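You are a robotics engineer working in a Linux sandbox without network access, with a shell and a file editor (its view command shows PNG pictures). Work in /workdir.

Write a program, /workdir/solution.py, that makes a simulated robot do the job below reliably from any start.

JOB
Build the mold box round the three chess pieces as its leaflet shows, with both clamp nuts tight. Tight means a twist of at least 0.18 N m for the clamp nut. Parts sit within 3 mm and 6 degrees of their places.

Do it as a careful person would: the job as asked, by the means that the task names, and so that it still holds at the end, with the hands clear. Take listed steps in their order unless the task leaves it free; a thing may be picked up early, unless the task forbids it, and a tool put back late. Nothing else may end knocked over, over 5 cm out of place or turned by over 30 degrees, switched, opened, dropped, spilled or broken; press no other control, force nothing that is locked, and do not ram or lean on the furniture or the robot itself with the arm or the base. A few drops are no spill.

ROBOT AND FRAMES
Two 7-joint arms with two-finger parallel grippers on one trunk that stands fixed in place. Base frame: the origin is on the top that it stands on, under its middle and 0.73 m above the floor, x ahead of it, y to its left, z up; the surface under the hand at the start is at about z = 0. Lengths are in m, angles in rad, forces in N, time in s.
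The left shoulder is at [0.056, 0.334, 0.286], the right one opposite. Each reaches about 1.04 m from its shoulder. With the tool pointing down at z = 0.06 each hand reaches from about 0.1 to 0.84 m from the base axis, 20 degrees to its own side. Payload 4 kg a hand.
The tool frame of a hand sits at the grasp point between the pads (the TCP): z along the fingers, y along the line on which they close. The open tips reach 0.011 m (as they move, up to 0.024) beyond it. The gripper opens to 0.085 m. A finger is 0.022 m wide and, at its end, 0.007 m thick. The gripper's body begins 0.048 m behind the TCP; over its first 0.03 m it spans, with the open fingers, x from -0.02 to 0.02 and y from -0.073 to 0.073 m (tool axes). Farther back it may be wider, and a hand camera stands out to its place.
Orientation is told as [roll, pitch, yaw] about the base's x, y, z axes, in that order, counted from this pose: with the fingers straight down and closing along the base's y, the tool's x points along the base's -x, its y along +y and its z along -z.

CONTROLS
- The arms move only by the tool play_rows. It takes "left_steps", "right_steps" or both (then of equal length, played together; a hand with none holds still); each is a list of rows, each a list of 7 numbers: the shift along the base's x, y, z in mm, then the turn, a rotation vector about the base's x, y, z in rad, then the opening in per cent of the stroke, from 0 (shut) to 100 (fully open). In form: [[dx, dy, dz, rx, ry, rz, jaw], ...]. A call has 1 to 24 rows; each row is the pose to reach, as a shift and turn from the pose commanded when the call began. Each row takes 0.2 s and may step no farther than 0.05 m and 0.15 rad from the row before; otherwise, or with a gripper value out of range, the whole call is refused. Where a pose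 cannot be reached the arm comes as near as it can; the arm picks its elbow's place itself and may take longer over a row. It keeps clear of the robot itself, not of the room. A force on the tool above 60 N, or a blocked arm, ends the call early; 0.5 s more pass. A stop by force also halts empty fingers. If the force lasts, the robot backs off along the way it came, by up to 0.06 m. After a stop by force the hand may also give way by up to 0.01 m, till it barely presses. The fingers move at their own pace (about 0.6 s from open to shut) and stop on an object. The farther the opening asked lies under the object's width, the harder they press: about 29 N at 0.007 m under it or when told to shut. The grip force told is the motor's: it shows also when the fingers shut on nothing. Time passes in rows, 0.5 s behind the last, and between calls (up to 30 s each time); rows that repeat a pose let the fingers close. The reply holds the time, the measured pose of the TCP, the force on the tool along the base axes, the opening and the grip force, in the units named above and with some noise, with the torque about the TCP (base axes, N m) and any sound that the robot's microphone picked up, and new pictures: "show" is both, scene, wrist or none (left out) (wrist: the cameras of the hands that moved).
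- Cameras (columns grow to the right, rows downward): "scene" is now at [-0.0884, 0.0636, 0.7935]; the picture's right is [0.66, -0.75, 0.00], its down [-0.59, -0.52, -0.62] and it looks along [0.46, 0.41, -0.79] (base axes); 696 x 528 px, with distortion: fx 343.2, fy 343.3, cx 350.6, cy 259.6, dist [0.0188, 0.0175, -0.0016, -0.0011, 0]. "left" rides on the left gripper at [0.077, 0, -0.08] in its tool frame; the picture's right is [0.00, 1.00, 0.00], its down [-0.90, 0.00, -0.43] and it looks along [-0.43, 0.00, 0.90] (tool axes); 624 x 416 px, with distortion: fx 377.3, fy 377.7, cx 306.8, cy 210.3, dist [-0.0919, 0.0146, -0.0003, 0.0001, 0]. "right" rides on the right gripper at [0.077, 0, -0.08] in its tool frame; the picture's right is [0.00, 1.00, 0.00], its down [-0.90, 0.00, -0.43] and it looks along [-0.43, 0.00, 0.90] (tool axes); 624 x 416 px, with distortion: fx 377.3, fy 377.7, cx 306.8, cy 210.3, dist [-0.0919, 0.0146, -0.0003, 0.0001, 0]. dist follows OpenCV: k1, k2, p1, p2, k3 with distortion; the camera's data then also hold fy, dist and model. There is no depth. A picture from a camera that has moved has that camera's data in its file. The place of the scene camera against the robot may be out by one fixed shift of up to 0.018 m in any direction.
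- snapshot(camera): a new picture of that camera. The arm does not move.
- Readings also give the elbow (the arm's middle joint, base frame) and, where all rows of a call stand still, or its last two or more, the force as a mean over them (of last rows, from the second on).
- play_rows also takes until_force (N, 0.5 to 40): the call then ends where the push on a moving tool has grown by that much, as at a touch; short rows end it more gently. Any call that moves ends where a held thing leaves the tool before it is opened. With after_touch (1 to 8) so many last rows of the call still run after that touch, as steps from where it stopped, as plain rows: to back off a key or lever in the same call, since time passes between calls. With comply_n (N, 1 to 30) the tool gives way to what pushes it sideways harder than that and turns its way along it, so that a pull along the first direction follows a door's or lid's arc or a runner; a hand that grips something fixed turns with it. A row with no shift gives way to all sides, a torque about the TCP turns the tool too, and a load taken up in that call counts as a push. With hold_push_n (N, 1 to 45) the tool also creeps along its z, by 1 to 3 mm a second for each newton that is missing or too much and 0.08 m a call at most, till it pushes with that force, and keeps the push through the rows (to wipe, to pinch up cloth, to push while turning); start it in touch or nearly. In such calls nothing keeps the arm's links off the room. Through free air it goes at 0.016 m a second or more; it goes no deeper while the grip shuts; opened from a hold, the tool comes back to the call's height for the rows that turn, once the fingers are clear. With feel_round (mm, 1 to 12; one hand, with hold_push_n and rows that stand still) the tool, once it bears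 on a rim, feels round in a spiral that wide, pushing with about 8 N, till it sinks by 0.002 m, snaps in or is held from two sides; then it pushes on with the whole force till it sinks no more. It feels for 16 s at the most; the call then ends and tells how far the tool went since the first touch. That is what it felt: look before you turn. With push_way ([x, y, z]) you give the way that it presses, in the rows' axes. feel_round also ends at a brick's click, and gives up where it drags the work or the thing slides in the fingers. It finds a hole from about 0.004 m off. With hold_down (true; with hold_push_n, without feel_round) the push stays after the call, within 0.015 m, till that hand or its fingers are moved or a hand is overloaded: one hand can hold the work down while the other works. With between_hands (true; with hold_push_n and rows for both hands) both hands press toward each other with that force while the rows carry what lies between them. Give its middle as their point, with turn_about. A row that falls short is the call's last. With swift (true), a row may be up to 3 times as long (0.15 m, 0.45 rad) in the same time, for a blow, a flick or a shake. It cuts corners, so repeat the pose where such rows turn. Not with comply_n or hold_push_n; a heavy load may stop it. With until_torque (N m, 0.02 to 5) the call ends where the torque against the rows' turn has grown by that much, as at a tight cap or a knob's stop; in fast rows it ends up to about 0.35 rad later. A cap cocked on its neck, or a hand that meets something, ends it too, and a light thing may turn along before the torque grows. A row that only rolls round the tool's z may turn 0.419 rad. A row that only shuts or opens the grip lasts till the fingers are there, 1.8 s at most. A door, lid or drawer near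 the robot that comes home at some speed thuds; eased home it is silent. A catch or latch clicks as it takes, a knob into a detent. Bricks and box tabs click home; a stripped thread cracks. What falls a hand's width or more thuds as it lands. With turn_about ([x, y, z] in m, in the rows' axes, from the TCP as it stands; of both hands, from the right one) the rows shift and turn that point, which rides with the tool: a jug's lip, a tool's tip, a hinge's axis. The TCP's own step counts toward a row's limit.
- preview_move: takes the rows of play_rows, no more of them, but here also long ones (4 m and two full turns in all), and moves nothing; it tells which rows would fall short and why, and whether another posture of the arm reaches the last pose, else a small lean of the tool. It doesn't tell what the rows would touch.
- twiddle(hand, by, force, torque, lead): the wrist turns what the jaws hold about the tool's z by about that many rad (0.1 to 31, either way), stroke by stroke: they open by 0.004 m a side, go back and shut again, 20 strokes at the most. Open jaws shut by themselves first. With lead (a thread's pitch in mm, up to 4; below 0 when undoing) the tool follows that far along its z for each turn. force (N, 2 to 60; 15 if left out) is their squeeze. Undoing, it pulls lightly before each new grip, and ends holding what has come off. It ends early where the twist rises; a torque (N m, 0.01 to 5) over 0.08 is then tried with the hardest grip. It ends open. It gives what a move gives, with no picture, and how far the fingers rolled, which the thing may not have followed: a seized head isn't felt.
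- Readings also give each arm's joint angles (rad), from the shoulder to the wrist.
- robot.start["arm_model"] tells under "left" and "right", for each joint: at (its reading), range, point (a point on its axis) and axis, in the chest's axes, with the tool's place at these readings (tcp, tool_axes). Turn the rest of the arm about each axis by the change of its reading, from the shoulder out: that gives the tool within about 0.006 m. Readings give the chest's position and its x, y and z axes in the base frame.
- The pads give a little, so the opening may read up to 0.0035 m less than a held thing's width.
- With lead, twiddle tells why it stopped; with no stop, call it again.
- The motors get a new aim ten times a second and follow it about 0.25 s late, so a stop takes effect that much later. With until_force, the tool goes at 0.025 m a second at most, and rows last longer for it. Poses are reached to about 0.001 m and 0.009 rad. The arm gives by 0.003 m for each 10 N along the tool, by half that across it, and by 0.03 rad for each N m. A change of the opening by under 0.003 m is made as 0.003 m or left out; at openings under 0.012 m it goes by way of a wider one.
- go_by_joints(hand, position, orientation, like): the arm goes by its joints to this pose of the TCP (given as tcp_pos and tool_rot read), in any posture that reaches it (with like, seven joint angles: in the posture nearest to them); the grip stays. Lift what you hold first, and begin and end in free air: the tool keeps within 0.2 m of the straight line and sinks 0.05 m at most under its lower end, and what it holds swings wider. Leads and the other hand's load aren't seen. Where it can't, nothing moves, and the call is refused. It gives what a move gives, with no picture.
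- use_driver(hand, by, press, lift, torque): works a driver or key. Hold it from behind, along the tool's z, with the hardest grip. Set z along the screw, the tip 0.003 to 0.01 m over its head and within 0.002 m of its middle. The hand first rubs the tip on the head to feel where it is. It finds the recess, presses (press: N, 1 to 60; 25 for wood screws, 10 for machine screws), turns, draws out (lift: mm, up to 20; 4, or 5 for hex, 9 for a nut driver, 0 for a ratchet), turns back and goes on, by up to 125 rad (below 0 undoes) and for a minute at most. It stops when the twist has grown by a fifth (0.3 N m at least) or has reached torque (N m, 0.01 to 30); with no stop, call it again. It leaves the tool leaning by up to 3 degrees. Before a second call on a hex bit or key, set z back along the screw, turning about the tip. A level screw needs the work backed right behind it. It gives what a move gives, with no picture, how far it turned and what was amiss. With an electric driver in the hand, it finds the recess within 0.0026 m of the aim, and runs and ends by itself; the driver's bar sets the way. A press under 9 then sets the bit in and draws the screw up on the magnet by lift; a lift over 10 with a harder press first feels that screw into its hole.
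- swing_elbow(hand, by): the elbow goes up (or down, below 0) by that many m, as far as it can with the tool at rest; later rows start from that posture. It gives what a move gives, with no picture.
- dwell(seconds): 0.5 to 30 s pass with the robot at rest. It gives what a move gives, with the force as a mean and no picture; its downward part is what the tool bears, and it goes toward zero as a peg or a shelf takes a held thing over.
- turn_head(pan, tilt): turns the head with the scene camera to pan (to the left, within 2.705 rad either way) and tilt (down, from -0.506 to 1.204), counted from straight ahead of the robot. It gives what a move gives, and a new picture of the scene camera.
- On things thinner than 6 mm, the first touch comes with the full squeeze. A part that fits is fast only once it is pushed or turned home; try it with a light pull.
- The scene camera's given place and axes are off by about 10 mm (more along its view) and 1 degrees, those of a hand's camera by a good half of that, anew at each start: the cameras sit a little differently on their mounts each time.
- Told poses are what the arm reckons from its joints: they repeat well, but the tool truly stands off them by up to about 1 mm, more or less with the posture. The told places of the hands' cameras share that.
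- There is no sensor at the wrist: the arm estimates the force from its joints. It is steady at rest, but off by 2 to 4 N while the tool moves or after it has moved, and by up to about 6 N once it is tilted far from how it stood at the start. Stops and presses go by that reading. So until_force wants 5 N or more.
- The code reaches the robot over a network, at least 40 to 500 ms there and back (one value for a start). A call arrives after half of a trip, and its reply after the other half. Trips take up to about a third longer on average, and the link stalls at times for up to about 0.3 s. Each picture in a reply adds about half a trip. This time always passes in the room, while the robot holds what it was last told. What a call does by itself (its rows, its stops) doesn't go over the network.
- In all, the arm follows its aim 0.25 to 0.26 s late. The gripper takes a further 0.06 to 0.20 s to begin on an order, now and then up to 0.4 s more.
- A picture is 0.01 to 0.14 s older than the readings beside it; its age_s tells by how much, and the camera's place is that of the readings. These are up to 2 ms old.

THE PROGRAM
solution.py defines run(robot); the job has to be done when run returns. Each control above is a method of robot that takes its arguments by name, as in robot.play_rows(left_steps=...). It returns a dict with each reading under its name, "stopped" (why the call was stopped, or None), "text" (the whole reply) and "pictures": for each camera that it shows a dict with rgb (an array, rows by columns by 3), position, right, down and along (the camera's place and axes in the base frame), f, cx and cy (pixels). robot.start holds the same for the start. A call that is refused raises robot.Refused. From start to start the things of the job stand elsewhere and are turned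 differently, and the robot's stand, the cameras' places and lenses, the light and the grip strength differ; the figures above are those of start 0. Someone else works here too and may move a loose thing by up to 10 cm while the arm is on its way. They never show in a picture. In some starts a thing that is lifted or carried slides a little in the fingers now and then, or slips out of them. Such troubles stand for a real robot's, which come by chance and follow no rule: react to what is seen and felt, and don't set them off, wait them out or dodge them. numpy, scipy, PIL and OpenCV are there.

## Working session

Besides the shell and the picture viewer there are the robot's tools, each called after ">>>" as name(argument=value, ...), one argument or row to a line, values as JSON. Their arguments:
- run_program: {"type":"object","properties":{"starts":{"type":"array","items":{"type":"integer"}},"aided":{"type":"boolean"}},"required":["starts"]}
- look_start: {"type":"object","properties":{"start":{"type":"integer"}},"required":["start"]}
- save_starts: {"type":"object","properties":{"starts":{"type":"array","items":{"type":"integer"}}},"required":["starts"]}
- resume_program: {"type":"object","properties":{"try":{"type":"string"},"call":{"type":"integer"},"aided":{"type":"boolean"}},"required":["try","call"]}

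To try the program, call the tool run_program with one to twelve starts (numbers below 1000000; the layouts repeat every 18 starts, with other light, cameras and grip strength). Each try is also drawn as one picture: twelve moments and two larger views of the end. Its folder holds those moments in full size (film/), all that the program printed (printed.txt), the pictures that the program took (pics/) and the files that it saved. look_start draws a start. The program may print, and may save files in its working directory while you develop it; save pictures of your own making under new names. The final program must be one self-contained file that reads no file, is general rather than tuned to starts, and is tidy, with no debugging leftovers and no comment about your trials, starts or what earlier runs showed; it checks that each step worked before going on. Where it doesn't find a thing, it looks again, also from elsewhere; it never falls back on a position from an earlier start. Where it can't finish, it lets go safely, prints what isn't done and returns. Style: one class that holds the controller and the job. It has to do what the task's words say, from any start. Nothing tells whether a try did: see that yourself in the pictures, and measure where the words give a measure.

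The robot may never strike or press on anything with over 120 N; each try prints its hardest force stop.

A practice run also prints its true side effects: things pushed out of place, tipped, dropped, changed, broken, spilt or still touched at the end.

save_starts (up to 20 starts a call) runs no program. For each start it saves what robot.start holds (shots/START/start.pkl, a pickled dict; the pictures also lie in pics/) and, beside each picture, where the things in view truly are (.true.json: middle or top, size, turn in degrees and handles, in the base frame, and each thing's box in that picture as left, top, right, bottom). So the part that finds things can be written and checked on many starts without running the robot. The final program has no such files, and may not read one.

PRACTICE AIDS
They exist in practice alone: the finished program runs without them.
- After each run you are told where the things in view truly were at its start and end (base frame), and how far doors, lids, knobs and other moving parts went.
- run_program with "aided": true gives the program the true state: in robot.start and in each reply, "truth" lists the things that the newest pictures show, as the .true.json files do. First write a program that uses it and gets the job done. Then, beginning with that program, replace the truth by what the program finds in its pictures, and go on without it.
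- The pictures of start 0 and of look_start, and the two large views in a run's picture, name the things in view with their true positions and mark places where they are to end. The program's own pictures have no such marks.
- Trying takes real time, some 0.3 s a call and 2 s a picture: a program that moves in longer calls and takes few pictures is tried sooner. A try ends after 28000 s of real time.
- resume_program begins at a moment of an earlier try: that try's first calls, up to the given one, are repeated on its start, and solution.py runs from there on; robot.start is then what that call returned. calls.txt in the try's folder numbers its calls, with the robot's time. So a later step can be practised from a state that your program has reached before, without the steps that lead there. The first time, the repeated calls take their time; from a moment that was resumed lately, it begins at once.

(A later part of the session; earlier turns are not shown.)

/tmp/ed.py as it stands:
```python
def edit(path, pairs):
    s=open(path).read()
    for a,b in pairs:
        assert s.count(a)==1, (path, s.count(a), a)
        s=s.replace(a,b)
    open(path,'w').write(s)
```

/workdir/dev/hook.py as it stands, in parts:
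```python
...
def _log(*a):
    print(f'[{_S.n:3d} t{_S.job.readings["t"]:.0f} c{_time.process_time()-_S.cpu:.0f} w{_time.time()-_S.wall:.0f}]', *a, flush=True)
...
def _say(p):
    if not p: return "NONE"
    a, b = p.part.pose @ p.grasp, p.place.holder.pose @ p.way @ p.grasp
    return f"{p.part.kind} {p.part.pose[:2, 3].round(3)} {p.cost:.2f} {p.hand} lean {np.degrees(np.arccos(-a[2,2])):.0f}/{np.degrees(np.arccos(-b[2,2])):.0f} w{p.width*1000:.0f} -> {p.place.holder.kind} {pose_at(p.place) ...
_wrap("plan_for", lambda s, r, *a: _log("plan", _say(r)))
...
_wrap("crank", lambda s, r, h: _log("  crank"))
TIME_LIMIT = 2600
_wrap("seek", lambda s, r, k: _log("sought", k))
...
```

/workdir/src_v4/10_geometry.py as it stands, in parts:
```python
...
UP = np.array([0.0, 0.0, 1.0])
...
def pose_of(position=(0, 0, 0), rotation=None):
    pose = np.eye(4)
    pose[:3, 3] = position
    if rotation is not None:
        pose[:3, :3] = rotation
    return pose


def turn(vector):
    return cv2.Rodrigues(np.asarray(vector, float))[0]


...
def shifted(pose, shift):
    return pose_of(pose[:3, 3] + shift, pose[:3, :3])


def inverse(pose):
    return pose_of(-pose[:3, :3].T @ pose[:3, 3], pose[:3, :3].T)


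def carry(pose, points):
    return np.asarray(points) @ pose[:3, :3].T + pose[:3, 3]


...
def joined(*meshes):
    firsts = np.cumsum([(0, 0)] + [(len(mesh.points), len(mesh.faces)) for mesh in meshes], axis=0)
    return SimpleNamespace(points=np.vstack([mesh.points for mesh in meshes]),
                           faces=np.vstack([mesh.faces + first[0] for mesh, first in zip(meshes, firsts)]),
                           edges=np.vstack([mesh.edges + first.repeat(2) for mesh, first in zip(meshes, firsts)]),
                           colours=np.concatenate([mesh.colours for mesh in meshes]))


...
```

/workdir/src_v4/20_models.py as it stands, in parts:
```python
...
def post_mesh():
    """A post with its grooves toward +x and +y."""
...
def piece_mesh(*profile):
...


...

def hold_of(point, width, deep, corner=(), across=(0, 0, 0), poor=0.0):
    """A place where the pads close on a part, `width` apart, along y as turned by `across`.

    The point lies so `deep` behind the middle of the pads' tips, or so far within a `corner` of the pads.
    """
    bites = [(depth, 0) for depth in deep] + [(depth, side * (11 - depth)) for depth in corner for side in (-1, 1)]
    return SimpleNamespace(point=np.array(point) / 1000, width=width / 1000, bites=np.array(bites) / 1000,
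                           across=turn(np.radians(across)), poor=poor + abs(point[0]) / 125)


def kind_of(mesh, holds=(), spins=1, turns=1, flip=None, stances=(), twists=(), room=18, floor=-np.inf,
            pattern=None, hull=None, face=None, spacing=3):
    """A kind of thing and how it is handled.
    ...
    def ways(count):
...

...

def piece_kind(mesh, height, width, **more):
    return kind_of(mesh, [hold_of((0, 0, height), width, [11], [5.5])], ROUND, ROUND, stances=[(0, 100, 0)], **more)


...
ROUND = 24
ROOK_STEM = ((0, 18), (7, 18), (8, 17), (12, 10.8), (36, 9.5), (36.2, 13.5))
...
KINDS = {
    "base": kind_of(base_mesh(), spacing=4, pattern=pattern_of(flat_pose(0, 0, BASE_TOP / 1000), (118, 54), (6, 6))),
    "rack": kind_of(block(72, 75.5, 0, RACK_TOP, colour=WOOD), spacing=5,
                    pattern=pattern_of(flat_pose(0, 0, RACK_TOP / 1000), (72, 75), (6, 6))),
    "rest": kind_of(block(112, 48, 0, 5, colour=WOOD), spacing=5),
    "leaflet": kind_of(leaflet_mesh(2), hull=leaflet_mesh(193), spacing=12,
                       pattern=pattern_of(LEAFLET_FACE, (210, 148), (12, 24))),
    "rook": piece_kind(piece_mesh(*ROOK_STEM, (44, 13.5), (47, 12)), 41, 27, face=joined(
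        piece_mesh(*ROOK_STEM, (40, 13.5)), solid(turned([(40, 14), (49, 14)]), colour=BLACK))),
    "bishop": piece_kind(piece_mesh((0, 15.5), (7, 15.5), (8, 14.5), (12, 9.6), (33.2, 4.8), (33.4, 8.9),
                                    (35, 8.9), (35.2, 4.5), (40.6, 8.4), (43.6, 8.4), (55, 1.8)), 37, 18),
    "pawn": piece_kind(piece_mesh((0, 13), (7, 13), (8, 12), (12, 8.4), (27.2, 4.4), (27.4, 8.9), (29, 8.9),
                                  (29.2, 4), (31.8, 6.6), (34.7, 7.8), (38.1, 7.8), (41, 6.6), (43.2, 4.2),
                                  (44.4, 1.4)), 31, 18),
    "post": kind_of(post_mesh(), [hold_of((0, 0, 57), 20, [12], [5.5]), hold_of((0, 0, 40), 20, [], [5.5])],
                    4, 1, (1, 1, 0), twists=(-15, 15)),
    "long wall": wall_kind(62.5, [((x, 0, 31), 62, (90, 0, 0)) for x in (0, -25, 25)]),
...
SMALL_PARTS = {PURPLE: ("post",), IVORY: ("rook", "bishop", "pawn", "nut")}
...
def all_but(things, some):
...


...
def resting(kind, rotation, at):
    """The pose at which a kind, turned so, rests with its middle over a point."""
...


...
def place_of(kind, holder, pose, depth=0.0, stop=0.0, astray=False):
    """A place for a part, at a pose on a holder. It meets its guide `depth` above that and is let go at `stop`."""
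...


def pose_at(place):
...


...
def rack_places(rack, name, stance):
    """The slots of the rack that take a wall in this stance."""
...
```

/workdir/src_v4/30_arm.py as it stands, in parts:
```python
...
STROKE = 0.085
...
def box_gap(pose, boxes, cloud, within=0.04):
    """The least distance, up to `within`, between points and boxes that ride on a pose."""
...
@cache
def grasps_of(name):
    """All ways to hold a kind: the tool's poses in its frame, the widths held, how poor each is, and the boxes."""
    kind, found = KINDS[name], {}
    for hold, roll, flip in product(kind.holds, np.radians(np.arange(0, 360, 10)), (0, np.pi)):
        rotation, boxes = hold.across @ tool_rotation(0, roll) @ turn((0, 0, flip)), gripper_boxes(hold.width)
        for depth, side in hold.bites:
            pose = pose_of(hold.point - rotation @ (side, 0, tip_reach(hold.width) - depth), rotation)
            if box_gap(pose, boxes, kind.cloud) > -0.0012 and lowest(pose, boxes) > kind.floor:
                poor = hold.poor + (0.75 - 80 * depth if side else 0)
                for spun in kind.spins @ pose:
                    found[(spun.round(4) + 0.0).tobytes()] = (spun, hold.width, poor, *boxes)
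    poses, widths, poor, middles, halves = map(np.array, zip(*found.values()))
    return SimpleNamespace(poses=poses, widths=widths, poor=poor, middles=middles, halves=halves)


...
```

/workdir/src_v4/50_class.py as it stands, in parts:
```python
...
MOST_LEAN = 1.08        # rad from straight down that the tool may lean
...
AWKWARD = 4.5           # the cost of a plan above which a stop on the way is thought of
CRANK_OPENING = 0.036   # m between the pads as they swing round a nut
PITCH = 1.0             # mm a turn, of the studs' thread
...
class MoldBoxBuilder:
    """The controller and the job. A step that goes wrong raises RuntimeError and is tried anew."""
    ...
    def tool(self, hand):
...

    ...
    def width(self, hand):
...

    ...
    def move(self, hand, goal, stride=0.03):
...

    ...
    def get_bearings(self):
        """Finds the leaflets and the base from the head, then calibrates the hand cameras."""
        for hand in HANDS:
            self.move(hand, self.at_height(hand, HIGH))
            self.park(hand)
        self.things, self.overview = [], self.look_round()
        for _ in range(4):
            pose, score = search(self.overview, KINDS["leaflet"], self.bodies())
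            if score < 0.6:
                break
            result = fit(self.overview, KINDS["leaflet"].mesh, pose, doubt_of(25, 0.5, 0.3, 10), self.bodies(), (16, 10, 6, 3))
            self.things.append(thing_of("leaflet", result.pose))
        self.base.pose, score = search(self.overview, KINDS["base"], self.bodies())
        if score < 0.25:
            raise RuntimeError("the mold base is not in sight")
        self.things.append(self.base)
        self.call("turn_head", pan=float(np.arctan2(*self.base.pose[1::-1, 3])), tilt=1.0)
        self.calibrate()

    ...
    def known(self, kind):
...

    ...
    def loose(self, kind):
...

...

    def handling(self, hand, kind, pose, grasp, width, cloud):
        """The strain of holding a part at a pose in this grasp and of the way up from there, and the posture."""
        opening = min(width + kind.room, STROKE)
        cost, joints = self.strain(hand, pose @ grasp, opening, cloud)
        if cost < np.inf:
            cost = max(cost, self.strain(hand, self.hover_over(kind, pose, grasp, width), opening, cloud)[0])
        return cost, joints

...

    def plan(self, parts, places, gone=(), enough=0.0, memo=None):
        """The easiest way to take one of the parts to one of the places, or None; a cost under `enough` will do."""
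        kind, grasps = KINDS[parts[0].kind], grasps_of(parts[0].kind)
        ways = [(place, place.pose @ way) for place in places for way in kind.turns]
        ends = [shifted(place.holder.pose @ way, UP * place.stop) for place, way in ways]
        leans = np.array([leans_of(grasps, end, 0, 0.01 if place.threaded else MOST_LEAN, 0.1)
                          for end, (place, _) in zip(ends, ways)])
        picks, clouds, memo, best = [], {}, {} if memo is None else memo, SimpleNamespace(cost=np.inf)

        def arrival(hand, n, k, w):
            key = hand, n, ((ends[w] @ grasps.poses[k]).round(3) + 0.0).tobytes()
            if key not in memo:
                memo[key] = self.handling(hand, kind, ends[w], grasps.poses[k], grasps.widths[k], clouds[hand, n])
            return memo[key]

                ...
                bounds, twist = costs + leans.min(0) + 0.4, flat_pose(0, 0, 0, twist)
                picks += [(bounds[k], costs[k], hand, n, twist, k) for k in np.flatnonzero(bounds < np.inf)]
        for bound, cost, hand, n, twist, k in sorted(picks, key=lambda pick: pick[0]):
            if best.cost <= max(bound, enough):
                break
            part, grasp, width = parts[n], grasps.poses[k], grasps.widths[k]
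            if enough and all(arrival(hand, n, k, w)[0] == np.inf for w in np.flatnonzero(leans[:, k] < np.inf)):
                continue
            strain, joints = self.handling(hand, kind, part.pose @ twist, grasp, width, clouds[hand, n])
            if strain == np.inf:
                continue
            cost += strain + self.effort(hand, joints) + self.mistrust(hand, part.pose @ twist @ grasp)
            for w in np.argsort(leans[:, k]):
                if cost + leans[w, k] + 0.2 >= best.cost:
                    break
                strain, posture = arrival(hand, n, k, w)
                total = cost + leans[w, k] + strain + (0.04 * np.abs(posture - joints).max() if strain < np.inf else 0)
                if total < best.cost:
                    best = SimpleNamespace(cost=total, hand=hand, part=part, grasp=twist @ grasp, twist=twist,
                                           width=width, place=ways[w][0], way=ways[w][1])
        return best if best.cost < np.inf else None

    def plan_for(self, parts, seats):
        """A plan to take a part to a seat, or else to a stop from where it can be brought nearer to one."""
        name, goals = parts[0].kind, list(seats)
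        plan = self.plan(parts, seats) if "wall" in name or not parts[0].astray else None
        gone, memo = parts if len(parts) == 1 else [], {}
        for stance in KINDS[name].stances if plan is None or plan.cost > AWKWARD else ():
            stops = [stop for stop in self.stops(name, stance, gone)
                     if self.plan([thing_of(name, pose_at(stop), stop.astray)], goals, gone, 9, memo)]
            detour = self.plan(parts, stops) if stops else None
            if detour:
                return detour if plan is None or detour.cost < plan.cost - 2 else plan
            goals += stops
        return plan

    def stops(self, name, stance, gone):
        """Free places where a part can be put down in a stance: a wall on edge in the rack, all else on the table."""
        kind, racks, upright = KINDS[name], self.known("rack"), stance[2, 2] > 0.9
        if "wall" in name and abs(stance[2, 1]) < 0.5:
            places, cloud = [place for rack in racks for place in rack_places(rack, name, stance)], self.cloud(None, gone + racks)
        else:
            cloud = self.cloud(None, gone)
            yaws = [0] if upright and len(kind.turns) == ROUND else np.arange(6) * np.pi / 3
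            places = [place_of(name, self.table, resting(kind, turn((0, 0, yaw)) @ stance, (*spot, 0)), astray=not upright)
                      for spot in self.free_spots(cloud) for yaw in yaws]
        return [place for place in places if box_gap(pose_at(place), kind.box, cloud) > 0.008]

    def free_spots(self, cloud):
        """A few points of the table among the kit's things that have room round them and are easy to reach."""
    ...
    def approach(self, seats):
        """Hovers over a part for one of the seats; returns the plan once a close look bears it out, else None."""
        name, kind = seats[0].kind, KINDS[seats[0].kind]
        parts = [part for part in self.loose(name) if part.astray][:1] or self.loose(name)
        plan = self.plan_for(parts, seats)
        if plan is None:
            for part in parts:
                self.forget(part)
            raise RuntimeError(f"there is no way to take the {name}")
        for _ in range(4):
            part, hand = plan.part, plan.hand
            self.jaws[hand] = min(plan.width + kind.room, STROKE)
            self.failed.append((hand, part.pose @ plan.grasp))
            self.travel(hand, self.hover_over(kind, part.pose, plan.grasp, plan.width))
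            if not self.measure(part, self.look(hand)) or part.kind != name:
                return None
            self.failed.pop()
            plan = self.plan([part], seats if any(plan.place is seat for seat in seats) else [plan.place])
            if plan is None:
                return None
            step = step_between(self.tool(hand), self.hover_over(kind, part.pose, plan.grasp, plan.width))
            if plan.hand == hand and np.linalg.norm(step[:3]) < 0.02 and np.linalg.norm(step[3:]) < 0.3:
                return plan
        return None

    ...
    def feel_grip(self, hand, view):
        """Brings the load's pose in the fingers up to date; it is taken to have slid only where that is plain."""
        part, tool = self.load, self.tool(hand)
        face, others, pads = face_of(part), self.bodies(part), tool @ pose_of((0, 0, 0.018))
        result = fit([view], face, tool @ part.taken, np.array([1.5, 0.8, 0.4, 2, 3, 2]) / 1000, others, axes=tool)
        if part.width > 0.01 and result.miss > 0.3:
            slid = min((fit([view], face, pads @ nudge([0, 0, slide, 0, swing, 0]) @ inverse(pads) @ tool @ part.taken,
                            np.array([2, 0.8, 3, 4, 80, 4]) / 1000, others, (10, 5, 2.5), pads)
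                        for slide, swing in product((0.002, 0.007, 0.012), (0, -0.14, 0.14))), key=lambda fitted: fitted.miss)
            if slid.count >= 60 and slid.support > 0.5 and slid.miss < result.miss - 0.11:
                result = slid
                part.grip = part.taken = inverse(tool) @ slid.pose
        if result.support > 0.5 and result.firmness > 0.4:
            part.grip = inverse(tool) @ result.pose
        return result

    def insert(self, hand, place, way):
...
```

```bash
cd /workdir; python3 - <<'E'
exec(open('/workdir/dev/ed.py').read())
edit('src/20_models.py',[
("""def hold_of(point, width, deep, corner=(), across=(0, 0, 0), poor=0.0):
    \"\"\"A place where the pads close on a part, `width` apart, along y as turned by `across`.

    The point lies so `deep` behind the middle of the pads' tips, or so far within a `corner` of the pads.
    \"\"\"
""","""def hold_of(point, width, deep, corner=(), across=(0, 0, 0), poor=0.0, makeshift=False):
    \"\"\"A place where the pads close on a part, `width` apart, along y as turned by `across`.

    The point lies so `deep` behind the middle of the pads' tips, or so far within a `corner` of the pads.
    A makeshift hold only serves to lift a part out of a cramped spot.
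    \"\"\"
"""),
("across=turn(np.radians(across)), poor=poor + abs(point[0]) / 125)","across=turn(np.radians(across)), poor=poor + abs(point[0]) / 125, makeshift=makeshift)"),
("""def piece_kind(mesh, height, width, **more):
    return kind_of(mesh, [hold_of((0, 0, height), width, [11], [5.5])], ROUND, ROUND, stances=[(0, 100, 0)], **more)
""","""def piece_kind(mesh, head, waist, foot, **more):
    \"\"\"A chess piece is held by its head. Each hold is given as a height and a width.\"\"\"
    holds = [hold_of((0, 0, head[0]), head[1], [11], [5.5])]
    holds += [hold_of((0, 0, z), width, [4], [3.5], makeshift=True) for z, width in (waist, foot)]
    return kind_of(mesh, holds, ROUND, ROUND, stances=[(0, 100, 0)], **more)
"""),
("""    "rook": piece_kind(piece_mesh(*ROOK_STEM, (44, 13.5), (47, 12)), 41, 27, face=joined(
""","""    "rook": piece_kind(piece_mesh(*ROOK_STEM, (44, 13.5), (47, 12)), (41, 27), (24, 21.5), (4, 36), face=joined(
"""),
("(43.6, 8.4), (55, 1.8)), 37, 18),","(43.6, 8.4), (55, 1.8)),\n                         (37, 18), (24, 18.5), (4, 31)),"),
("(44.4, 1.4)), 31, 18),","(44.4, 1.4)), (31, 18), (24, 18), (4, 26)),"),
("""    "post": kind_of(post_mesh(), [hold_of((0, 0, 57), 20, [12], [5.5]), hold_of((0, 0, 40), 20, [], [5.5])],
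""","""    "post": kind_of(post_mesh(), [hold_of((0, 0, 57), 20, [12], [5.5]), hold_of((0, 0, 40), 20, [], [5.5]),
                                  hold_of((0, 0, 34.5), 69, [4], [3.5], (90, 0, 0), makeshift=True)]
                    + [hold_of((0, 0, z), 20, [0.5], [3], makeshift=True) for z in (36, 49, 62)],
"""),
])
edit('src/30_arm.py',[
('''def grasps_of(name):
    """All ways to hold a kind: the tool's poses in its frame, the widths held, how poor each is, and the boxes."""
    kind, found = KINDS[name], {}
    for hold, roll, flip in product(kind.holds, np.radians(np.arange(0, 360, 10)), (0, np.pi)):
''','''def grasps_of(name, cramped):
    """All ways to hold a kind: the tool's poses in its frame, the widths held, how poor each is, and the boxes."""
    kind, found = KINDS[name], {}
    holds = [hold for hold in kind.holds if cramped or not hold.makeshift]
    for hold, roll, flip in product(holds, np.radians(np.arange(0, 360, 10)), (0, np.pi)):
'''),
("    return SimpleNamespace(poses=poses, widths=widths, poor=poor, middles=middles, halves=halves)",
 "    return SimpleNamespace(poses=poses, widths=widths, poor=poor, middles=middles, halves=halves,\n                           room=kind.room / 2 if cramped else kind.room)"),
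])
edit('src/50_class.py',[
('''    def handling(self, hand, kind, pose, grasp, width, cloud):
        """The strain of holding a part at a pose in this grasp and of the way up from there, and the posture."""
        opening = min(width + kind.room, STROKE)
''','''    def handling(self, hand, kind, pose, grasp, width, room, cloud):
        """The strain of holding a part at a pose in this grasp and of the way up from there, and the posture."""
        opening = min(width + room, STROKE)
'''),
("def plan(self, parts, places, gone=(), enough=0.0, memo=None):","def plan(self, parts, places, gone=(), enough=0.0, memo=None, cramped=False):"),
("grasps_of(parts[0].kind)\n        ways = [(place, place.pose @ way) for place in places for way in kind.turns]",
 "grasps_of(parts[0].kind, cramped)\n        ways = [(place, place.pose @ way) for place in places for way in kind.turns[:1 if cramped else None]]"),
("0.01 if place.threaded else MOST_LEAN, 0.1)","0.01 if place.threaded else MOST_LEAN, 0.7 if cramped else 0.1)"),
("memo[key] = self.handling(hand, kind, ends[w], grasps.poses[k], grasps.widths[k], clouds[hand, n])",
 "memo[key] = self.handling(hand, kind, ends[w], grasps.poses[k], grasps.widths[k], kind.room,\n                                          clouds[hand, n])"),
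("self.handling(hand, kind, part.pose @ twist, grasp, width, clouds[hand, n])","self.handling(hand, kind, part.pose @ twist, grasp, width, grasps.room, clouds[hand, n])"),
("""                                           width=width, place=ways[w][0], way=ways[w][1])""",
 """                                           width=width, opening=min(width + grasps.room, STROKE), cramped=cramped,
                                           place=ways[w][0], way=ways[w][1])"""),
("""            goals += stops
        return plan
""","""            goals += stops
        return plan or self.plan_to_free(parts[0])

    def plan_to_free(self, part):
        \"\"\"A plan to lift a part out of a cramped spot as it lies, or else to take a neighbour out of its way.\"\"\"
        def gap(other):
            return box_gap(other.pose, KINDS[other.kind].box, carry(part.pose, KINDS[part.kind].cloud), 0.07)

        near = [other for names in SMALL_PARTS.values() for name in names for other in self.loose(name) if gap(other) < 0.07]
        for thing in [part] + sorted(all_but(near, [part]), key=gap):
            plan = self.plan([thing], self.table_places(thing.kind, thing.pose[:3, :3], [thing], 12), cramped=True)
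            if plan:
                return plan
        return None
"""),
("""        kind, racks, upright = KINDS[name], self.known("rack"), stance[2, 2] > 0.9
        if "wall" in name and abs(stance[2, 1]) < 0.5:
            places, cloud = [place for rack in racks for place in rack_places(rack, name, stance)], self.cloud(None, gone + racks)
        else:
            cloud = self.cloud(None, gone)
            yaws = [0] if upright and len(kind.turns) == ROUND else np.arange(6) * np.pi / 3
            places = [place_of(name, self.table, resting(kind, turn((0, 0, yaw)) @ stance, (*spot, 0)), astray=not upright)
                      for spot in self.free_spots(cloud) for yaw in yaws]
        return [place for place in places if box_gap(pose_at(place), kind.box, cloud) > 0.008]
""","""        if "wall" not in name or abs(stance[2, 1]) > 0.5:
            return self.table_places(name, stance, gone, 1 if stance[2, 2] > 0.9 and len(KINDS[name].turns) == ROUND else 6)
        racks = self.known("rack")
        cloud = self.cloud(None, gone + racks)
        return [place for rack in racks for place in rack_places(rack, name, stance)
                if box_gap(pose_at(place), KINDS[name].box, cloud) > 0.008]

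    def table_places(self, name, stance, gone, bearings):
        \"\"\"Free places on the table for a part in a stance, at so many bearings each.\"\"\"
        kind, cloud = KINDS[name], self.cloud(None, gone)
        poses = [resting(kind, turn((0, 0, 2 * np.pi * k / bearings)) @ stance, (*spot, 0))
                 for spot in self.free_spots(cloud) for k in range(bearings)]
        return [place_of(name, self.table, pose, astray=stance[2, 2] < 0.999 or "wall" in name)
                for pose in poses if box_gap(pose, kind.box, cloud) > 0.008]
"""),
("""        name, kind = seats[0].kind, KINDS[seats[0].kind]
        parts = [part for part in self.loose(name) if part.astray][:1] or self.loose(name)
""","""        name = seats[0].kind
        parts = [part for part in self.loose(name) if part.astray][:1] or self.loose(name)
"""),
("""        for _ in range(4):
            part, hand = plan.part, plan.hand
            self.jaws[hand] = min(plan.width + kind.room, STROKE)
""","""        name, kind = plan.part.kind, KINDS[plan.part.kind]
        for _ in range(4):
            part, hand = plan.part, plan.hand
            self.jaws[hand] = plan.opening
"""),
("""            plan = self.plan([part], seats if any(plan.place is seat for seat in seats) else [plan.place])
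""","""            places = seats if any(plan.place is seat for seat in seats) else [plan.place]
            plan = self.plan([part], places, cramped=plan.cramped)
"""),
("""        self.jaws[hand] = min(plan.width + kind.room, STROKE)
        self.move(hand""","""        self.jaws[hand] = plan.opening
        self.move(hand"""),
("""        kind, grasps = KINDS[parts[0].kind]""","""        if not places:
            return None
        kind, grasps = KINDS[parts[0].kind]"""),
("detour = self.plan(parts, stops) if stops else None","detour = self.plan(parts, stops)"),
("""        if result.support > 0.5 and result.firmness > 0.4:
            part.grip = inverse(tool) @ result.pose
        return result
""","""        if result.count >= 60 and result.support < 0.35:
            self.give_up_grip(hand)
        if result.support > 0.5 and result.firmness > 0.4:
            part.grip = inverse(tool) @ result.pose
        return result

    def give_up_grip(self, hand):
        \"\"\"Ends a step whose load can't be made out in the fingers; it is to be laid on a free spot of the table.\"\"\"
        part, kind, cloud = self.load, KINDS[self.load.kind], self.cloud(hand)
        part.grip, part.astray = inverse(self.tool(hand)) @ shifted(part.pose, -SAG * UP), True
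        part.home = min(self.table_places(part.kind, part.pose[:3, :3], [], 12), default=part.home, key=lambda place: (
            self.handling(hand, kind, place.pose, inverse(part.grip), part.width, kind.room, cloud)[0]
            - 30 * box_gap(place.pose, kind.box, cloud, 0.08)))
        part.home.pose = shifted(part.home.pose, -SAG * UP)
        raise RuntimeError(f"the {part.kind} has shifted in the fingers")
"""),
("CRANK_OPENING = 0.036 ","SAG = 0.02              # m by which a load that has shifted may hang lower\nCRANK_OPENING = 0.036 "),
])
E
cd dev; export OMP_NUM_THREADS=1 OPENBLAS_NUM_THREADS=1; IDS=$(grep NONE ../v/t46a.txt | cut -d' ' -f1 | tr '\n' ','); timeout 570 python3 -W ignore t46.py rook,bishop,pawn,post,post,nut $IDS > ../v/t46b.txt; cut -c1-150 ../v/t46b.txt
```

```text
0 72 nut [345.9 755.8  14. ] [180.    0.  -51.7] 1.40 left lean 0/0 w26 -> table [0.464 0.143 0.014] tilt 180 10s
3 76 post [372.6 338.9  10. ] [-58.9 -90.    0. ] 1.05 left lean 0/0 w20 -> table [0.198 0.727 0.01 ] tilt 90 5s
4 78 post [ 200.5 -166.9   10. ] [ 90.    0.  -46.4] 0.58 left lean nan/nan w20 -> table [ 0.375 -0.092  0.01 ] tilt 90 2s
9 84 pawn [ 659.9 -237.    14.4] [-100.    -0.   -22.7] 1.98 right lean 30/30 w26 -> table [ 0.337 -0.154  0.014] tilt 100 7s
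14 43 rook [ 230.2 -218.9   18.7] [180.  -84.4 162.9] 1.51 left lean 4/4 w36 -> table [ 0.116 -0.094  0.019] tilt 96 11s
18 76 nut [236.5 878.   14. ] [180.    0.  -11.9] 1.32 left lean 0/0 w26 -> table [0.165 0.847 0.014] tilt 180 11s
23 83 rook [ 269.9 -128.4   18.7] [180.  -84.4 140.8] 1.39 right lean 4/4 w36 -> table [0.149 0.132 0.019] tilt 96 9s
24 84 pawn [ 534.4 -271.8   14.4] [-180.    80.  -124.2] 1.77 right lean 0/0 w26 -> table [0.247 0.232 0.014] tilt 100 6s
26 87 nut [ 483.5 -185.6   14. ] [180.    0.   24.3] 1.33 right lean 0/0 w26 -> table [0.231 0.081 0.014] tilt 180 13s
28 41 post [ 332.3 -120.    10. ] [ 90.    0.  121.8] 0.88 right lean nan/nan w20 -> table [ 0.362 -0.183  0.01 ] tilt 90 3s
34 78 rook [ 556.9 -305.6   18.7] [ 95.6   0.  -76.3] NONE <<<<<< 8s
35 80 rook [ 286.8 -264.6   18.7] [-180.    84.4 -105. ] 1.48 left lean 4/4 w36 -> table [ 0.361 -0.137  0.019] tilt 96 11s
39 84 nut [139.3 235.1  14. ] [180.    0.  144.4] 1.65 right lean 0/0 w26 -> table [0.12  0.099 0.014] tilt 180 12s
40 85 post [  4.2 279.3  10. ] [90.   0.  50.4] 3.07 right lean 40/40 w20 -> table [0.142 0.22  0.01 ] tilt 90 6s
48 76 rook [216.4 335.6  18.7] [-95.6  -0.  130.6] 3.46 right lean 16/16 w27 -> table [0.293 0.371 0.019] tilt 96 7s
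49 78 rook [ 542.2 -159.    18.7] [ 95.6   0.  141.6] 1.93 right lean 14/14 w36 -> table [0.223 0.312 0.019] tilt 96 7s
53 83 post [495.5 -46.2  10. ] [ 65.7 -90.    0. ] 1.44 right lean 0/0 w20 -> table [0.215 0.258 0.01 ] tilt 90 4s
55 85 nut [238.9 685.2  14. ] [180.    0.  -16.6] 1.23 left lean 0/0 w26 -> table [0.303 0.123 0.014] tilt 180 11s
57 38 rook [ 53.9 -69.   18.7] [-180.    84.4 -101.5] 3.23 left lean 20/20 w36 -> table [ 0.142 -0.135  0.019] tilt 96 9s
63 76 pawn [370.9 371.7  14.4] [180. -80. -28.] 5.75 left lean 25/25 w26 -> table [0.408 0.295 0.014] tilt 100 7s
67 82 post [ 95.9 -61.5   8.7] [-71.2   0.   35.2] 1.85 left lean 19/19 w20 -> table [0.144 0.001 0.009] tilt 71 5s
69 84 rook [ 310.9 -131.2   18.7] [-95.6  -0.  113.9] 1.03 right lean 4/4 w36 -> table [0.249 0.231 0.019] tilt 96 10s
71 87 nut [ 466.7 -186.7   14. ] [180.    0.   93.8] 1.37 right lean 0/0 w26 -> table [0.231 0.081 0.014] tilt 180 15s
72 38 nut [422.5 274.3  14. ] [180.    0.   83.3] 1.44 left lean 0/0 w26 -> table [ 0.185 -0.105  0.014] tilt 180 13s
73 41 post [285.6 -91.1  10. ] [ 90.    0.  -56.5] 1.08 left lean nan/nan w20 -> table [ 0.2   -0.133  0.01 ] tilt 90 3s
75 72 post [301.7 586.7  10. ] [138.1  90.    0. ] 0.96 left lean 0/0 w20 -> table [0.487 0.117 0.01 ] tilt 90 3s
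76 73 post [293.5 253.5  10. ] [-90.    0.   79.4] 1.18 right lean 0/0 w69 -> table [0.274 0.175 0.01 ] tilt 90 4s
82 82 post [ 112.2 -167.7   10. ] [90.   0.  -7.3] 1.53 left lean nan/nan w20 -> table [ 0.31  -0.148  0.01 ] tilt 90 3s
83 83 post [  60.8 -189.    10. ] [-90.    0.  -36.4] 1.85 left lean 0/0 w20 -> table [ 0.211 -0.192  0.01 ] tilt 90 4s
86 87 nut [564.6 134.7  14. ] [ 180.    0. -105.] 0.94 right lean 0/0 w26 -> table [0.231 0.081 0.014] tilt 180 13s
92 75 pawn [388.1 488.2  14.4] [180.  -80.  -62.7] 2.42 left lean 0/0 w18 -> table [0.16  0.741 0.014] tilt 100 8s
94 78 rook [ 496.8 -314.6   18.7] [-95.6  -0.  -85.7] NONE <<<<<< 9s
96 81 post [ 326.8 -109.9   10. ] [-10.1 -90.    0. ] 1.27 right lean nan/nan w20 -> table [ 0.381 -0.188  0.01 ] tilt 90 5s
98 83 pawn [ 414.2 -182.5   14.4] [180.  -80.   72.7] 5.18 right lean 10/10 w18 -> table [0.217 0.241 0.014] tilt 100 9s
100 85 post [201.3 227.   10. ] [-157.6   90.     0. ] 1.59 right lean 0/0 w20 -> table [0.125 0.14  0.01 ] tilt 90 3s
101 87 bishop [ 124.1 -312.    16.7] [101.    0.  129.3] NONE <<<<<< 9s
103 41 post [115.  -77.1  10. ] [-177.6  -90.     0. ] 1.99 left lean 0/0 w69 -> table [ 0.147 -0.106  0.01 ] tilt 90 6s
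104 43 post [ 242.5 -130.2   10. ] [153.  90.   0.] 1.22 left lean 0/0 w20 -> table [ 0.457 -0.193  0.01 ] tilt 90 4s
108 76 rook [214.8 420.2  18.7] [  95.6    0.  -132.5] 3.07 left lean 20/20 w36 -> table [0.173 0.779 0.019] tilt 96 10s
111 81 pawn [ 107.4 -273.    14.4] [-100.     0.  -119.1] 7.31 right lean 52/52 w18 -> table [ 0.384 -0.129  0.014] tilt 100 8s
112 82 bishop [ 478.4 -131.8   16.7] [-101.     0.   123.7] 2.49 left lean 1/1 w31 -> table [ 0.332 -0.181  0.017] tilt 101 10s
114 84 rook [ 258.8 -192.7   18.7] [-95.6  -0.   52.2] 1.26 left lean 4/4 w36 -> table [ 0.308 -0.205  0.019] tilt 96 11s
116 87 bishop [ 200.6 -276.9   16.7] [101.    0.  -44.5] NONE <<<<<< 9s
118 41 pawn [ 252.3 -164.8   14.4] [-180.   -80.  -112.6] 1.06 left lean 0/0 w20 -> table [ 0.166 -0.135  0.   ] tilt 0 12s
119 43 pawn [ 395.6 -123.7   14.4] [-100.     0.    83.4] 5.32 left lean 30/30 w26 -> table [ 0.42  -0.288  0.014] tilt 100 9s
```

```bash
cd /workdir; cat > dev/x_short.py <<'E'

# practice: stop once the frame is on
_adv2 = MoldBoxBuilder.advance
MoldBoxBuilder.advance = lambda self: False if self.seats[-3].part and not self.upset else _adv2(self)
E
cat > dev/x_giveup.py <<'E'

# practice: treat some loads as shifted, and lay them down askew
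_GU = SimpleNamespace(kinds=None)
_fg = MoldBoxBuilder.feel_grip
def _feel_or_give_up(self, hand, view):
    result = _fg(self, hand, view)
    if _GU.kinds is None:
        rng = _GU.rng = np.random.default_rng(int(self.robot.start["pictures"]["scene"]["f"] * 1e4) + 1)
        _GU.kinds = [rng.choice(["rook", "bishop", "pawn", "post"]), rng.choice(["short wall", "long wall"])] + ["frame"] * (rng.random() < 0.3)
    if self.load.kind in _GU.kinds:
        _GU.kinds.remove(self.load.kind); _log("GIVE UP", self.load.kind)
        try: self.give_up_grip(hand)
        finally:
            home = self.load.home
            if self.load.kind != "frame":
                axis = home.pose[:3, 0] if "wall" in self.load.kind else (home.pose @ inverse(self.load.grip))[:3, 1]
                home.pose = pose_of(home.pose[:3, 3], turn(axis * _GU.rng.choice([-1, 1]) * (0.25 if "wall" in self.load.kind else 0.6)) @ home.pose[:3, :3])
    return result
MoldBoxBuilder.feel_grip = _feel_or_give_up
E
sed -i 's/^TIME_LIMIT = 2600/TIME_LIMIT = 2800/' dev/hook.py
sed -i 's/w{p.width\*1000:.0f} ->/w{p.width*1000:.0f} {"CRAMPED" * p.cramped} ->/; s/f"{p.part.kind} {p.part.pose\[:2, 3\].round(3)} {p.cost:.2f}/f"{p.part.kind} {p.part.pose[:2, 3].round(3)} {p.cost:.2f}/' dev/hook.py; sed -i 's/{"CRAMPED" \* p.cramped}/{'"'"'CRAMPED'"'"' * p.cramped}/' dev/hook.py; grep -n CRAMPED dev/hook.py | cut -c1-260; dev/build.sh hook.py x_giveup.py x_short.py && echo built; grep -n "self.plan(" src/50_class.py
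```

```text
61:    return f"{p.part.kind} {p.part.pose[:2, 3].round(3)} {p.cost:.2f} {p.hand} lean {np.degrees(np.arccos(-a[2,2])):.0f}/{np.degrees(np.arccos(-b[2,2])):.0f} w{p.width*1000:.0f} {'CRAMPED' * p.cramped} -> {p.place.holder.kind} {pose_at(p.place)[:3,3].round(
built
653:        plan = self.plan(parts, seats) if "wall" in name or not parts[0].astray else None
657:                     if self.plan([thing_of(name, pose_at(stop), stop.astray)], goals, gone, 9, memo)]
658:            detour = self.plan(parts, stops)
671:            plan = self.plan([thing], self.table_places(thing.kind, thing.pose[:3, :3], [thing], 12), cramped=True)
743:            plan = self.plan([part], places, cramped=plan.cramped)
939:        plan = self.plan([seat.part], [seat])
```

>>> run_program(
  starts=[90,91,93,94,95,96,97,98,103,104,105,106],
  aided=true,
)

```text
start 90: the program ran to its end; ended at 2820 s after 1106 calls; force stops 0; side effects: none; picture: runs/030_start90/film.png
truly, at the start (base frame, m): mold base middle [0.365, 0.438, 0.049], turned -92.0 degrees; resin rook middle [0.317, 0.217, 0.025], turned -173.0 degrees; resin bishop middle [0.204, 0.129, 0.028], turned -50.0 degrees; resin pawn middle [0.454, 0.291, 0.022], turned -94.0 degrees; corner post middle [0.211, 0.559, 0.035], turned 72.0 degrees; corner post middle [0.118, 0.194, 0.035], turned -22.0 degrees; corner post middle [0.568, 0.151, 0.035], turned -161.0 degrees; corner post middle [0.343, 0.267, 0.035], turned 174.0 degrees; long wall middle [0.375, 0.725, 0.035], turned 0.0 degrees; long wall middle [0.375, 0.645, 0.035], turned 0.0 degrees; short wall middle [0.375, 0.685, 0.035], turned 0.0 degrees; short wall middle [0.375, 0.605, 0.035], turned 0.0 degrees;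 top frame middle [0.224, 0.354, 0.016], turned -85.0 degrees; clamp nut middle [0.348, 0.78, 0.007], turned 126.0 degrees; clamp nut middle [0.137, 0.569, 0.007], turned 85.0 degrees; small thumb nut middle [0.321, -0.202, 0.084], turned -90.0 degrees
truly, at the end (base frame, m): mold base middle [0.365, 0.438, 0.049], turned -92.0 degrees; resin rook middle [0.366, 0.477, 0.036], turned -159.0 degrees; resin bishop middle [0.365, 0.436, 0.039], turned 98.0 degrees; resin pawn middle [0.363, 0.4, 0.033], turned -95.0 degrees; corner post middle [0.398, 0.369, 0.043], turned 88.0 degrees; corner post middle [0.326, 0.372, 0.043], turned -2.0 degrees; corner post middle [0.331, 0.507, 0.043], turned -91.0 degrees; corner post middle [0.403, 0.505, 0.043], turned 178.0 degrees; long wall middle [0.375, 0.645, 0.035], turned 0.0 degrees; short wall middle [0.466, 0.144, 0.003], turned 90.0 degrees; short wall middle [0.375, 0.605, 0.035], turned 0.0 degrees; top frame middle [0.224, 0.354, 0.016], turned -85.0 degrees; clamp nut middle [0.137, 0.569, 0.007], turned 85.0 degrees; white insert carton middle [0.005, -0.715, 0.01], turned 4.0 degrees; brown flat box left front ear middle [0.171, -0.688, 0.002], turned to -0.0 degrees (shut 90.0, open 0.0)
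truly, parts that move: brown flat box left front ear turns from 90 (shut) to 0 (open) degrees: -0 at the start, -0 to -0 on the way, -0 at the end
                                                                                                                                                                                                                                                                                                                                                                                                                                                                                                                                                                                                                                                                                                                                                                                                                                                                                                                                                                                                                                                                                                                                                                                                                                                                                                                                                                                                                                                                                                                                                                                                                                                                                                                                                                                                                                                                                                                                                                                                                                                                                                                                                                                                                                                                                                                                            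                                                                                                                                                                                                                                                    end

start 91: the program ran to its end; ended at 479 s after 145 calls; force stops 0; side effects: none; picture: runs/030_start91/film.png
truly, at the start (base frame, m): mold base middle [0.37, 0.43, 0.049], turned -90.0 degrees; resin rook middle [0.275, 0.191, 0.025], turned -145.0 degrees; resin bishop middle [0.268, 0.287, 0.028], turned 178.0 degrees; resin pawn middle [0.582, 0.168, 0.022], turned 27.0 degrees; corner post middle [0.101, 0.225, 0.035], turned 89.0 degrees; corner post middle [0.22, 0.238, 0.035], turned -94.0 degrees; corner post middle [0.411, 0.182, 0.035], turned 76.0 degrees; corner post middle [0.454, 0.501, 0.035], turned -99.0 degrees; long wall middle [0.375, 0.725, 0.035], turned 0.0 degrees; long wall middle [0.375, 0.645, 0.035], turned 0.0 degrees; short wall middle [0.375, 0.685, 0.035], turned 0.0 degrees; short wall middle [0.375, 0.605, 0.035], turned 0.0 degrees; top frame middle [0.232, 0.446, 0.016], turned -90.0 degrees; clamp nut middle [0.144, 0.358, 0.007], turned -180.0 degrees; cracked grey wheel middle [0.26, -0.08, 0.005], turned -90.0 degrees; leaflet middle [0.588, 0.455, 0.133], turned -90.0 degrees
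truly, at the end (base frame, m): mold base middle [0.37, 0.43, 0.049], turned -90.0 degrees; resin rook middle [0.275, 0.191, 0.025], turned -145.0 degrees; resin bishop middle [0.268, 0.287, 0.028], turned 178.0 degrees; resin pawn middle [0.582, 0.168, 0.022], turned 27.0 degrees; corner post middle [0.101, 0.225, 0.035], turned 89.0 degrees; corner post middle [0.22, 0.238, 0.035], turned -94.0 degrees; corner post middle [0.411, 0.182, 0.035], turned 76.0 degrees; corner post middle [0.454, 0.501, 0.035], turned -99.0 degrees; long wall middle [0.375, 0.725, 0.035], turned 0.0 degrees; long wall middle [0.375, 0.645, 0.035], turned 0.0 degrees; short wall middle [0.375, 0.685, 0.035], turned 0.0 degrees; short wall middle [0.375, 0.605, 0.035], turned 0.0 degrees; top frame middle [0.232, 0.446, 0.016], turned -90.0 degrees; clamp nut middle [0.144, 0.358, 0.007], turned -180.0 degrees; white insert carton middle [0.005, -0.715, 0.01], turned 4.0 degrees; brown flat box left front ear middle [0.171, -0.688, 0.002], turned to -0.0 degrees (shut 90.0, open 0.0)
truly, parts that move: brown flat box left front ear turns from 90 (shut) to 0 (open) degrees: -0 at the start, -0 to -0 on the way, -0 at the end
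                                                                                                                                                                                                                                                                                                                                                                                                                                                                                                                                                                                                                                                                                                                                                                                                                                                                                                                                                                                                                                                                                                                                                                                                                                                                                                                                                                                                                                                                                                                                                                                                                                                                                                                                                                                                                                                                                                                                                                                                                                                                                                                                                                                                                                                                                                                                                                                                                                                                                                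                                                                                                end

start 93: the program ran to its end; ended at 1979 s after 755 calls; force stops 0; side effects: none; picture: runs/030_start93/film.png
truly, at the start (base frame, m): mold base middle [0.32, 0.48, 0.049], turned -90.0 degrees; resin rook middle [0.391, 0.312, 0.025], turned -74.0 degrees; resin bishop middle [0.304, 0.273, 0.028], turned 173.0 degrees; resin pawn middle [0.413, 0.442, 0.022], turned 102.0 degrees; corner post middle [0.149, 0.317, 0.035], turned 170.0 degrees; corner post middle [0.216, 0.278, 0.035], turned -18.0 degrees; corner post middle [0.379, 0.2, 0.035], turned 121.0 degrees; corner post middle [0.209, 0.21, 0.035], turned -155.0 degrees; long wall middle [0.325, 0.775, 0.035], turned 0.0 degrees; long wall middle [0.325, 0.695, 0.035], turned 0.0 degrees; short wall middle [0.325, 0.735, 0.035], turned 0.0 degrees; short wall middle [0.325, 0.655, 0.035], turned 0.0 degrees; top frame middle [0.18, 0.48, 0.016], turned -90.0 degrees; clamp nut middle [0.075, 0.684, 0.007], turned -97.0 degrees; clamp nut middle [0.126, 0.689, 0.007], turned -17.0 degrees; small thumb nut middle [0.271, -0.152, 0.084], turned -90.0 degrees
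truly, at the end (base frame, m): mold base middle [0.32, 0.48, 0.049], turned -90.0 degrees; resin rook middle [0.32, 0.519, 0.036], turned -146.0 degrees; resin bishop middle [0.321, 0.478, 0.039], turned -81.0 degrees; resin pawn middle [0.32, 0.442, 0.033], turned 43.0 degrees; corner post middle [0.284, 0.561, 0.042], turned -90.0 degrees; corner post middle [0.364, 0.308, 0.01], turned 144.0 degrees; corner post middle [0.356, 0.563, 0.042], turned -180.0 degrees; corner post middle [0.291, 0.382, 0.026], turned 53.0 degrees; long wall middle [0.325, 0.775, 0.035], turned 0.0 degrees; long wall middle [0.401, 0.475, 0.011], turned -90.0 degrees; short wall middle [0.32, 0.562, 0.043], turned 2.0 degrees; short wall middle [0.288, 0.414, 0.033], turned -30.0 degrees; top frame middle [0.18, 0.48, 0.016], turned -90.0 degrees; clamp nut middle [0.075, 0.684, 0.007], turned -97.0 degrees; clamp nut middle [0.126, 0.689, 0.007], turned -17.0 degrees; brown flat box left front ear middle [0.121, -0.638, 0.002], turned to -0.0 degrees (shut 90.0, open 0.0)
truly, parts that move: brown flat box left front ear turns from 90 (shut) to 0 (open) degrees: -0 at the start, -0 to -0 on the way, -0 at the end
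                                                                                                                                                                                                                                                                                                                                                                                                                                                                                                                                                                                                                                                                                                                                                                                                                                                                                                                                                                                                                                                                                                                                                                                                                                                                                                                                                                                                                                                                                                                                                                                                                                                                                                                                                                                                                                                                                                                                                                                                                                                                                                                                                                                                                                                                                                                                                                                                                                                                                                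                                                                                                end

start 94: the program ran to its end; ended at 2829 s after 1078 calls; force stops 0; side effects: none; picture: runs/030_start94/film.png
truly, at the start (base frame, m): mold base middle [0.322, 0.574, 0.049], turned -78.0 degrees; resin rook middle [0.274, 0.333, 0.025], turned -89.0 degrees; resin bishop middle [0.42, 0.373, 0.028], turned -156.0 degrees; resin pawn middle [0.413, 0.275, 0.022], turned -173.0 degrees; corner post middle [0.129, 0.435, 0.035], turned 177.0 degrees; corner post middle [0.188, 0.348, 0.035], turned 1.0 degrees; corner post middle [0.349, 0.331, 0.035], turned 101.0 degrees; corner post middle [0.357, 0.399, 0.035], turned 46.0 degrees; long wall middle [0.325, 0.875, 0.035], turned 0.0 degrees; long wall middle [0.325, 0.795, 0.035], turned 0.0 degrees; short wall middle [0.325, 0.835, 0.035], turned 0.0 degrees; short wall middle [0.325, 0.755, 0.035], turned 0.0 degrees; top frame middle [0.18, 0.58, 0.016], turned -90.0 degrees; clamp nut middle [0.138, 0.822, 0.007], turned -147.0 degrees; clamp nut middle [0.091, 0.598, 0.007], turned 137.0 degrees; small thumb nut middle [0.271, -0.052, 0.084], turned -90.0 degrees
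truly, at the end (base frame, m): mold base middle [0.322, 0.574, 0.049], turned -78.0 degrees; corner post middle [0.301, 0.5, 0.043], turned 12.0 degrees; corner post middle [0.372, 0.515, 0.043], turned 102.0 degrees; long wall middle [0.325, 0.875, 0.035], turned 0.0 degrees; long wall middle [0.325, 0.795, 0.035], turned 0.0 degrees; short wall middle [0.325, 0.835, 0.035], turned 0.0 degrees; short wall middle [0.184, 0.764, 0.003], turned 52.0 degrees; top frame middle [0.18, 0.58, 0.016], turned -90.0 degrees; clamp nut middle [0.138, 0.822, 0.007], turned -147.0 degrees; clamp nut middle [0.091, 0.598, 0.007], turned 137.0 degrees; brown flat box inner wall middle [0.063, -0.65, 0.002], turned to -0.0 degrees (shut 90.0, open 0.0); brown flat box wall top middle [0.092, -0.65, 0.002], turned to -0.0 degrees (shut 90.0, open 0.0); white insert carton middle [-0.045, -0.565, 0.01], turned 4.0 degrees; teal pulley middle [-0.045, -0.65, 0.01], turned 180.0 degrees; brown flat box front wall middle [0.121, -0.65, 0.002], turned to -0.0 degrees (shut 90.0, open 0.0); brown flat box left front ear middle [0.121, -0.538, 0.002], turned to -0.0 degrees (shut 90.0, open 0.0)
truly, parts that move: brown flat box inner wall turns from 90 (shut) to 0 (open) degrees: -0 at the start, -0 to -0 on the way, -0 at the end; brown flat box front wall turns from 90 (shut) to 0 (open) degrees: -0 at the start, -0 to -0 on the way, -0 at the end; brown flat box wall top turns from 90 (shut) to 0 (open) degrees: -0 at the start, -0 to -0 on the way, -0 at the end; brown flat box left front ear turns from 90 (shut) to 0 (open) degrees: -0 at the start, -0 to -0 on the way, -0 at the end
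                                                                                                                                                                                                                                                                                                                                                                                                                                                                                                                                                                                                                                                                                                                                                                                                                                                                                                                                                                                                                                                                                                                                                                                                                                                                                                                                                                                                                                                                                                                                                                                                                                                                                                                                                                                                                                                                                                                                                                                                                                                                                                                                                                                                                                                                                                                                                                                                                                                                                                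                                                                                                end

start 95: the program ran to its end; ended at 1750 s after 673 calls; force stops 0; side effects: none; picture: runs/030_start95/film.png
truly, at the start (base frame, m): mold base middle [0.373, 0.052, 0.049], turned -105.0 degrees; resin rook middle [0.437, -0.29, 0.025], turned 94.0 degrees; resin bishop middle [0.359, -0.188, 0.028], turned -122.0 degrees; resin pawn middle [0.232, -0.243, 0.022], turned -52.0 degrees; corner post middle [0.279, -0.209, 0.035], turned -24.0 degrees; corner post middle [0.259, -0.105, 0.035], turned 97.0 degrees; corner post middle [0.49, -0.201, 0.035], turned -134.0 degrees; corner post middle [0.251, -0.147, 0.035], turned 60.0 degrees; long wall middle [0.375, 0.325, 0.035], turned 0.0 degrees; long wall middle [0.375, 0.245, 0.035], turned 0.0 degrees; short wall middle [0.375, 0.285, 0.035], turned 0.0 degrees; short wall middle [0.375, 0.205, 0.035], turned 0.0 degrees; top frame middle [0.184, 0.054, 0.016], turned -97.0 degrees; clamp nut middle [0.213, 0.243, 0.007], turned 29.0 degrees; clamp nut middle [0.185, 0.327, 0.007], turned 1.0 degrees; leaflet middle [0.582, 0.063, 0.133], turned -94.0 degrees
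truly, at the end (base frame, m): mold base middle [0.373, 0.052, 0.049], turned -105.0 degrees; resin rook middle [0.384, 0.089, 0.036], turned 97.0 degrees; resin bishop middle [0.373, 0.05, 0.039], turned -92.0 degrees; resin pawn middle [0.364, 0.014, 0.033], turned -7.0 degrees; corner post middle [0.355, 0.127, 0.043], turned -105.0 degrees; corner post middle [0.321, -0.005, 0.043], turned -15.0 degrees; corner post middle [0.425, 0.108, 0.043], turned 165.0 degrees; corner post middle [0.391, -0.023, 0.043], turned 75.0 degrees; long wall middle [0.375, 0.325, 0.035], turned 0.0 degrees; long wall middle [0.375, 0.245, 0.035], turned 0.0 degrees; short wall middle [0.375, 0.285, 0.035], turned 0.0 degrees; short wall middle [0.494, -0.232, 0.003], turned 8.0 degrees; top frame middle [0.184, 0.054, 0.016], turned -97.0 degrees; clamp nut middle [0.213, 0.243, 0.007], turned 29.0 degrees; clamp nut middle [0.185, 0.327, 0.007], turned 1.0 degrees; small thumb nut middle [0.279, -0.63, 0.084], turned -90.0 degrees
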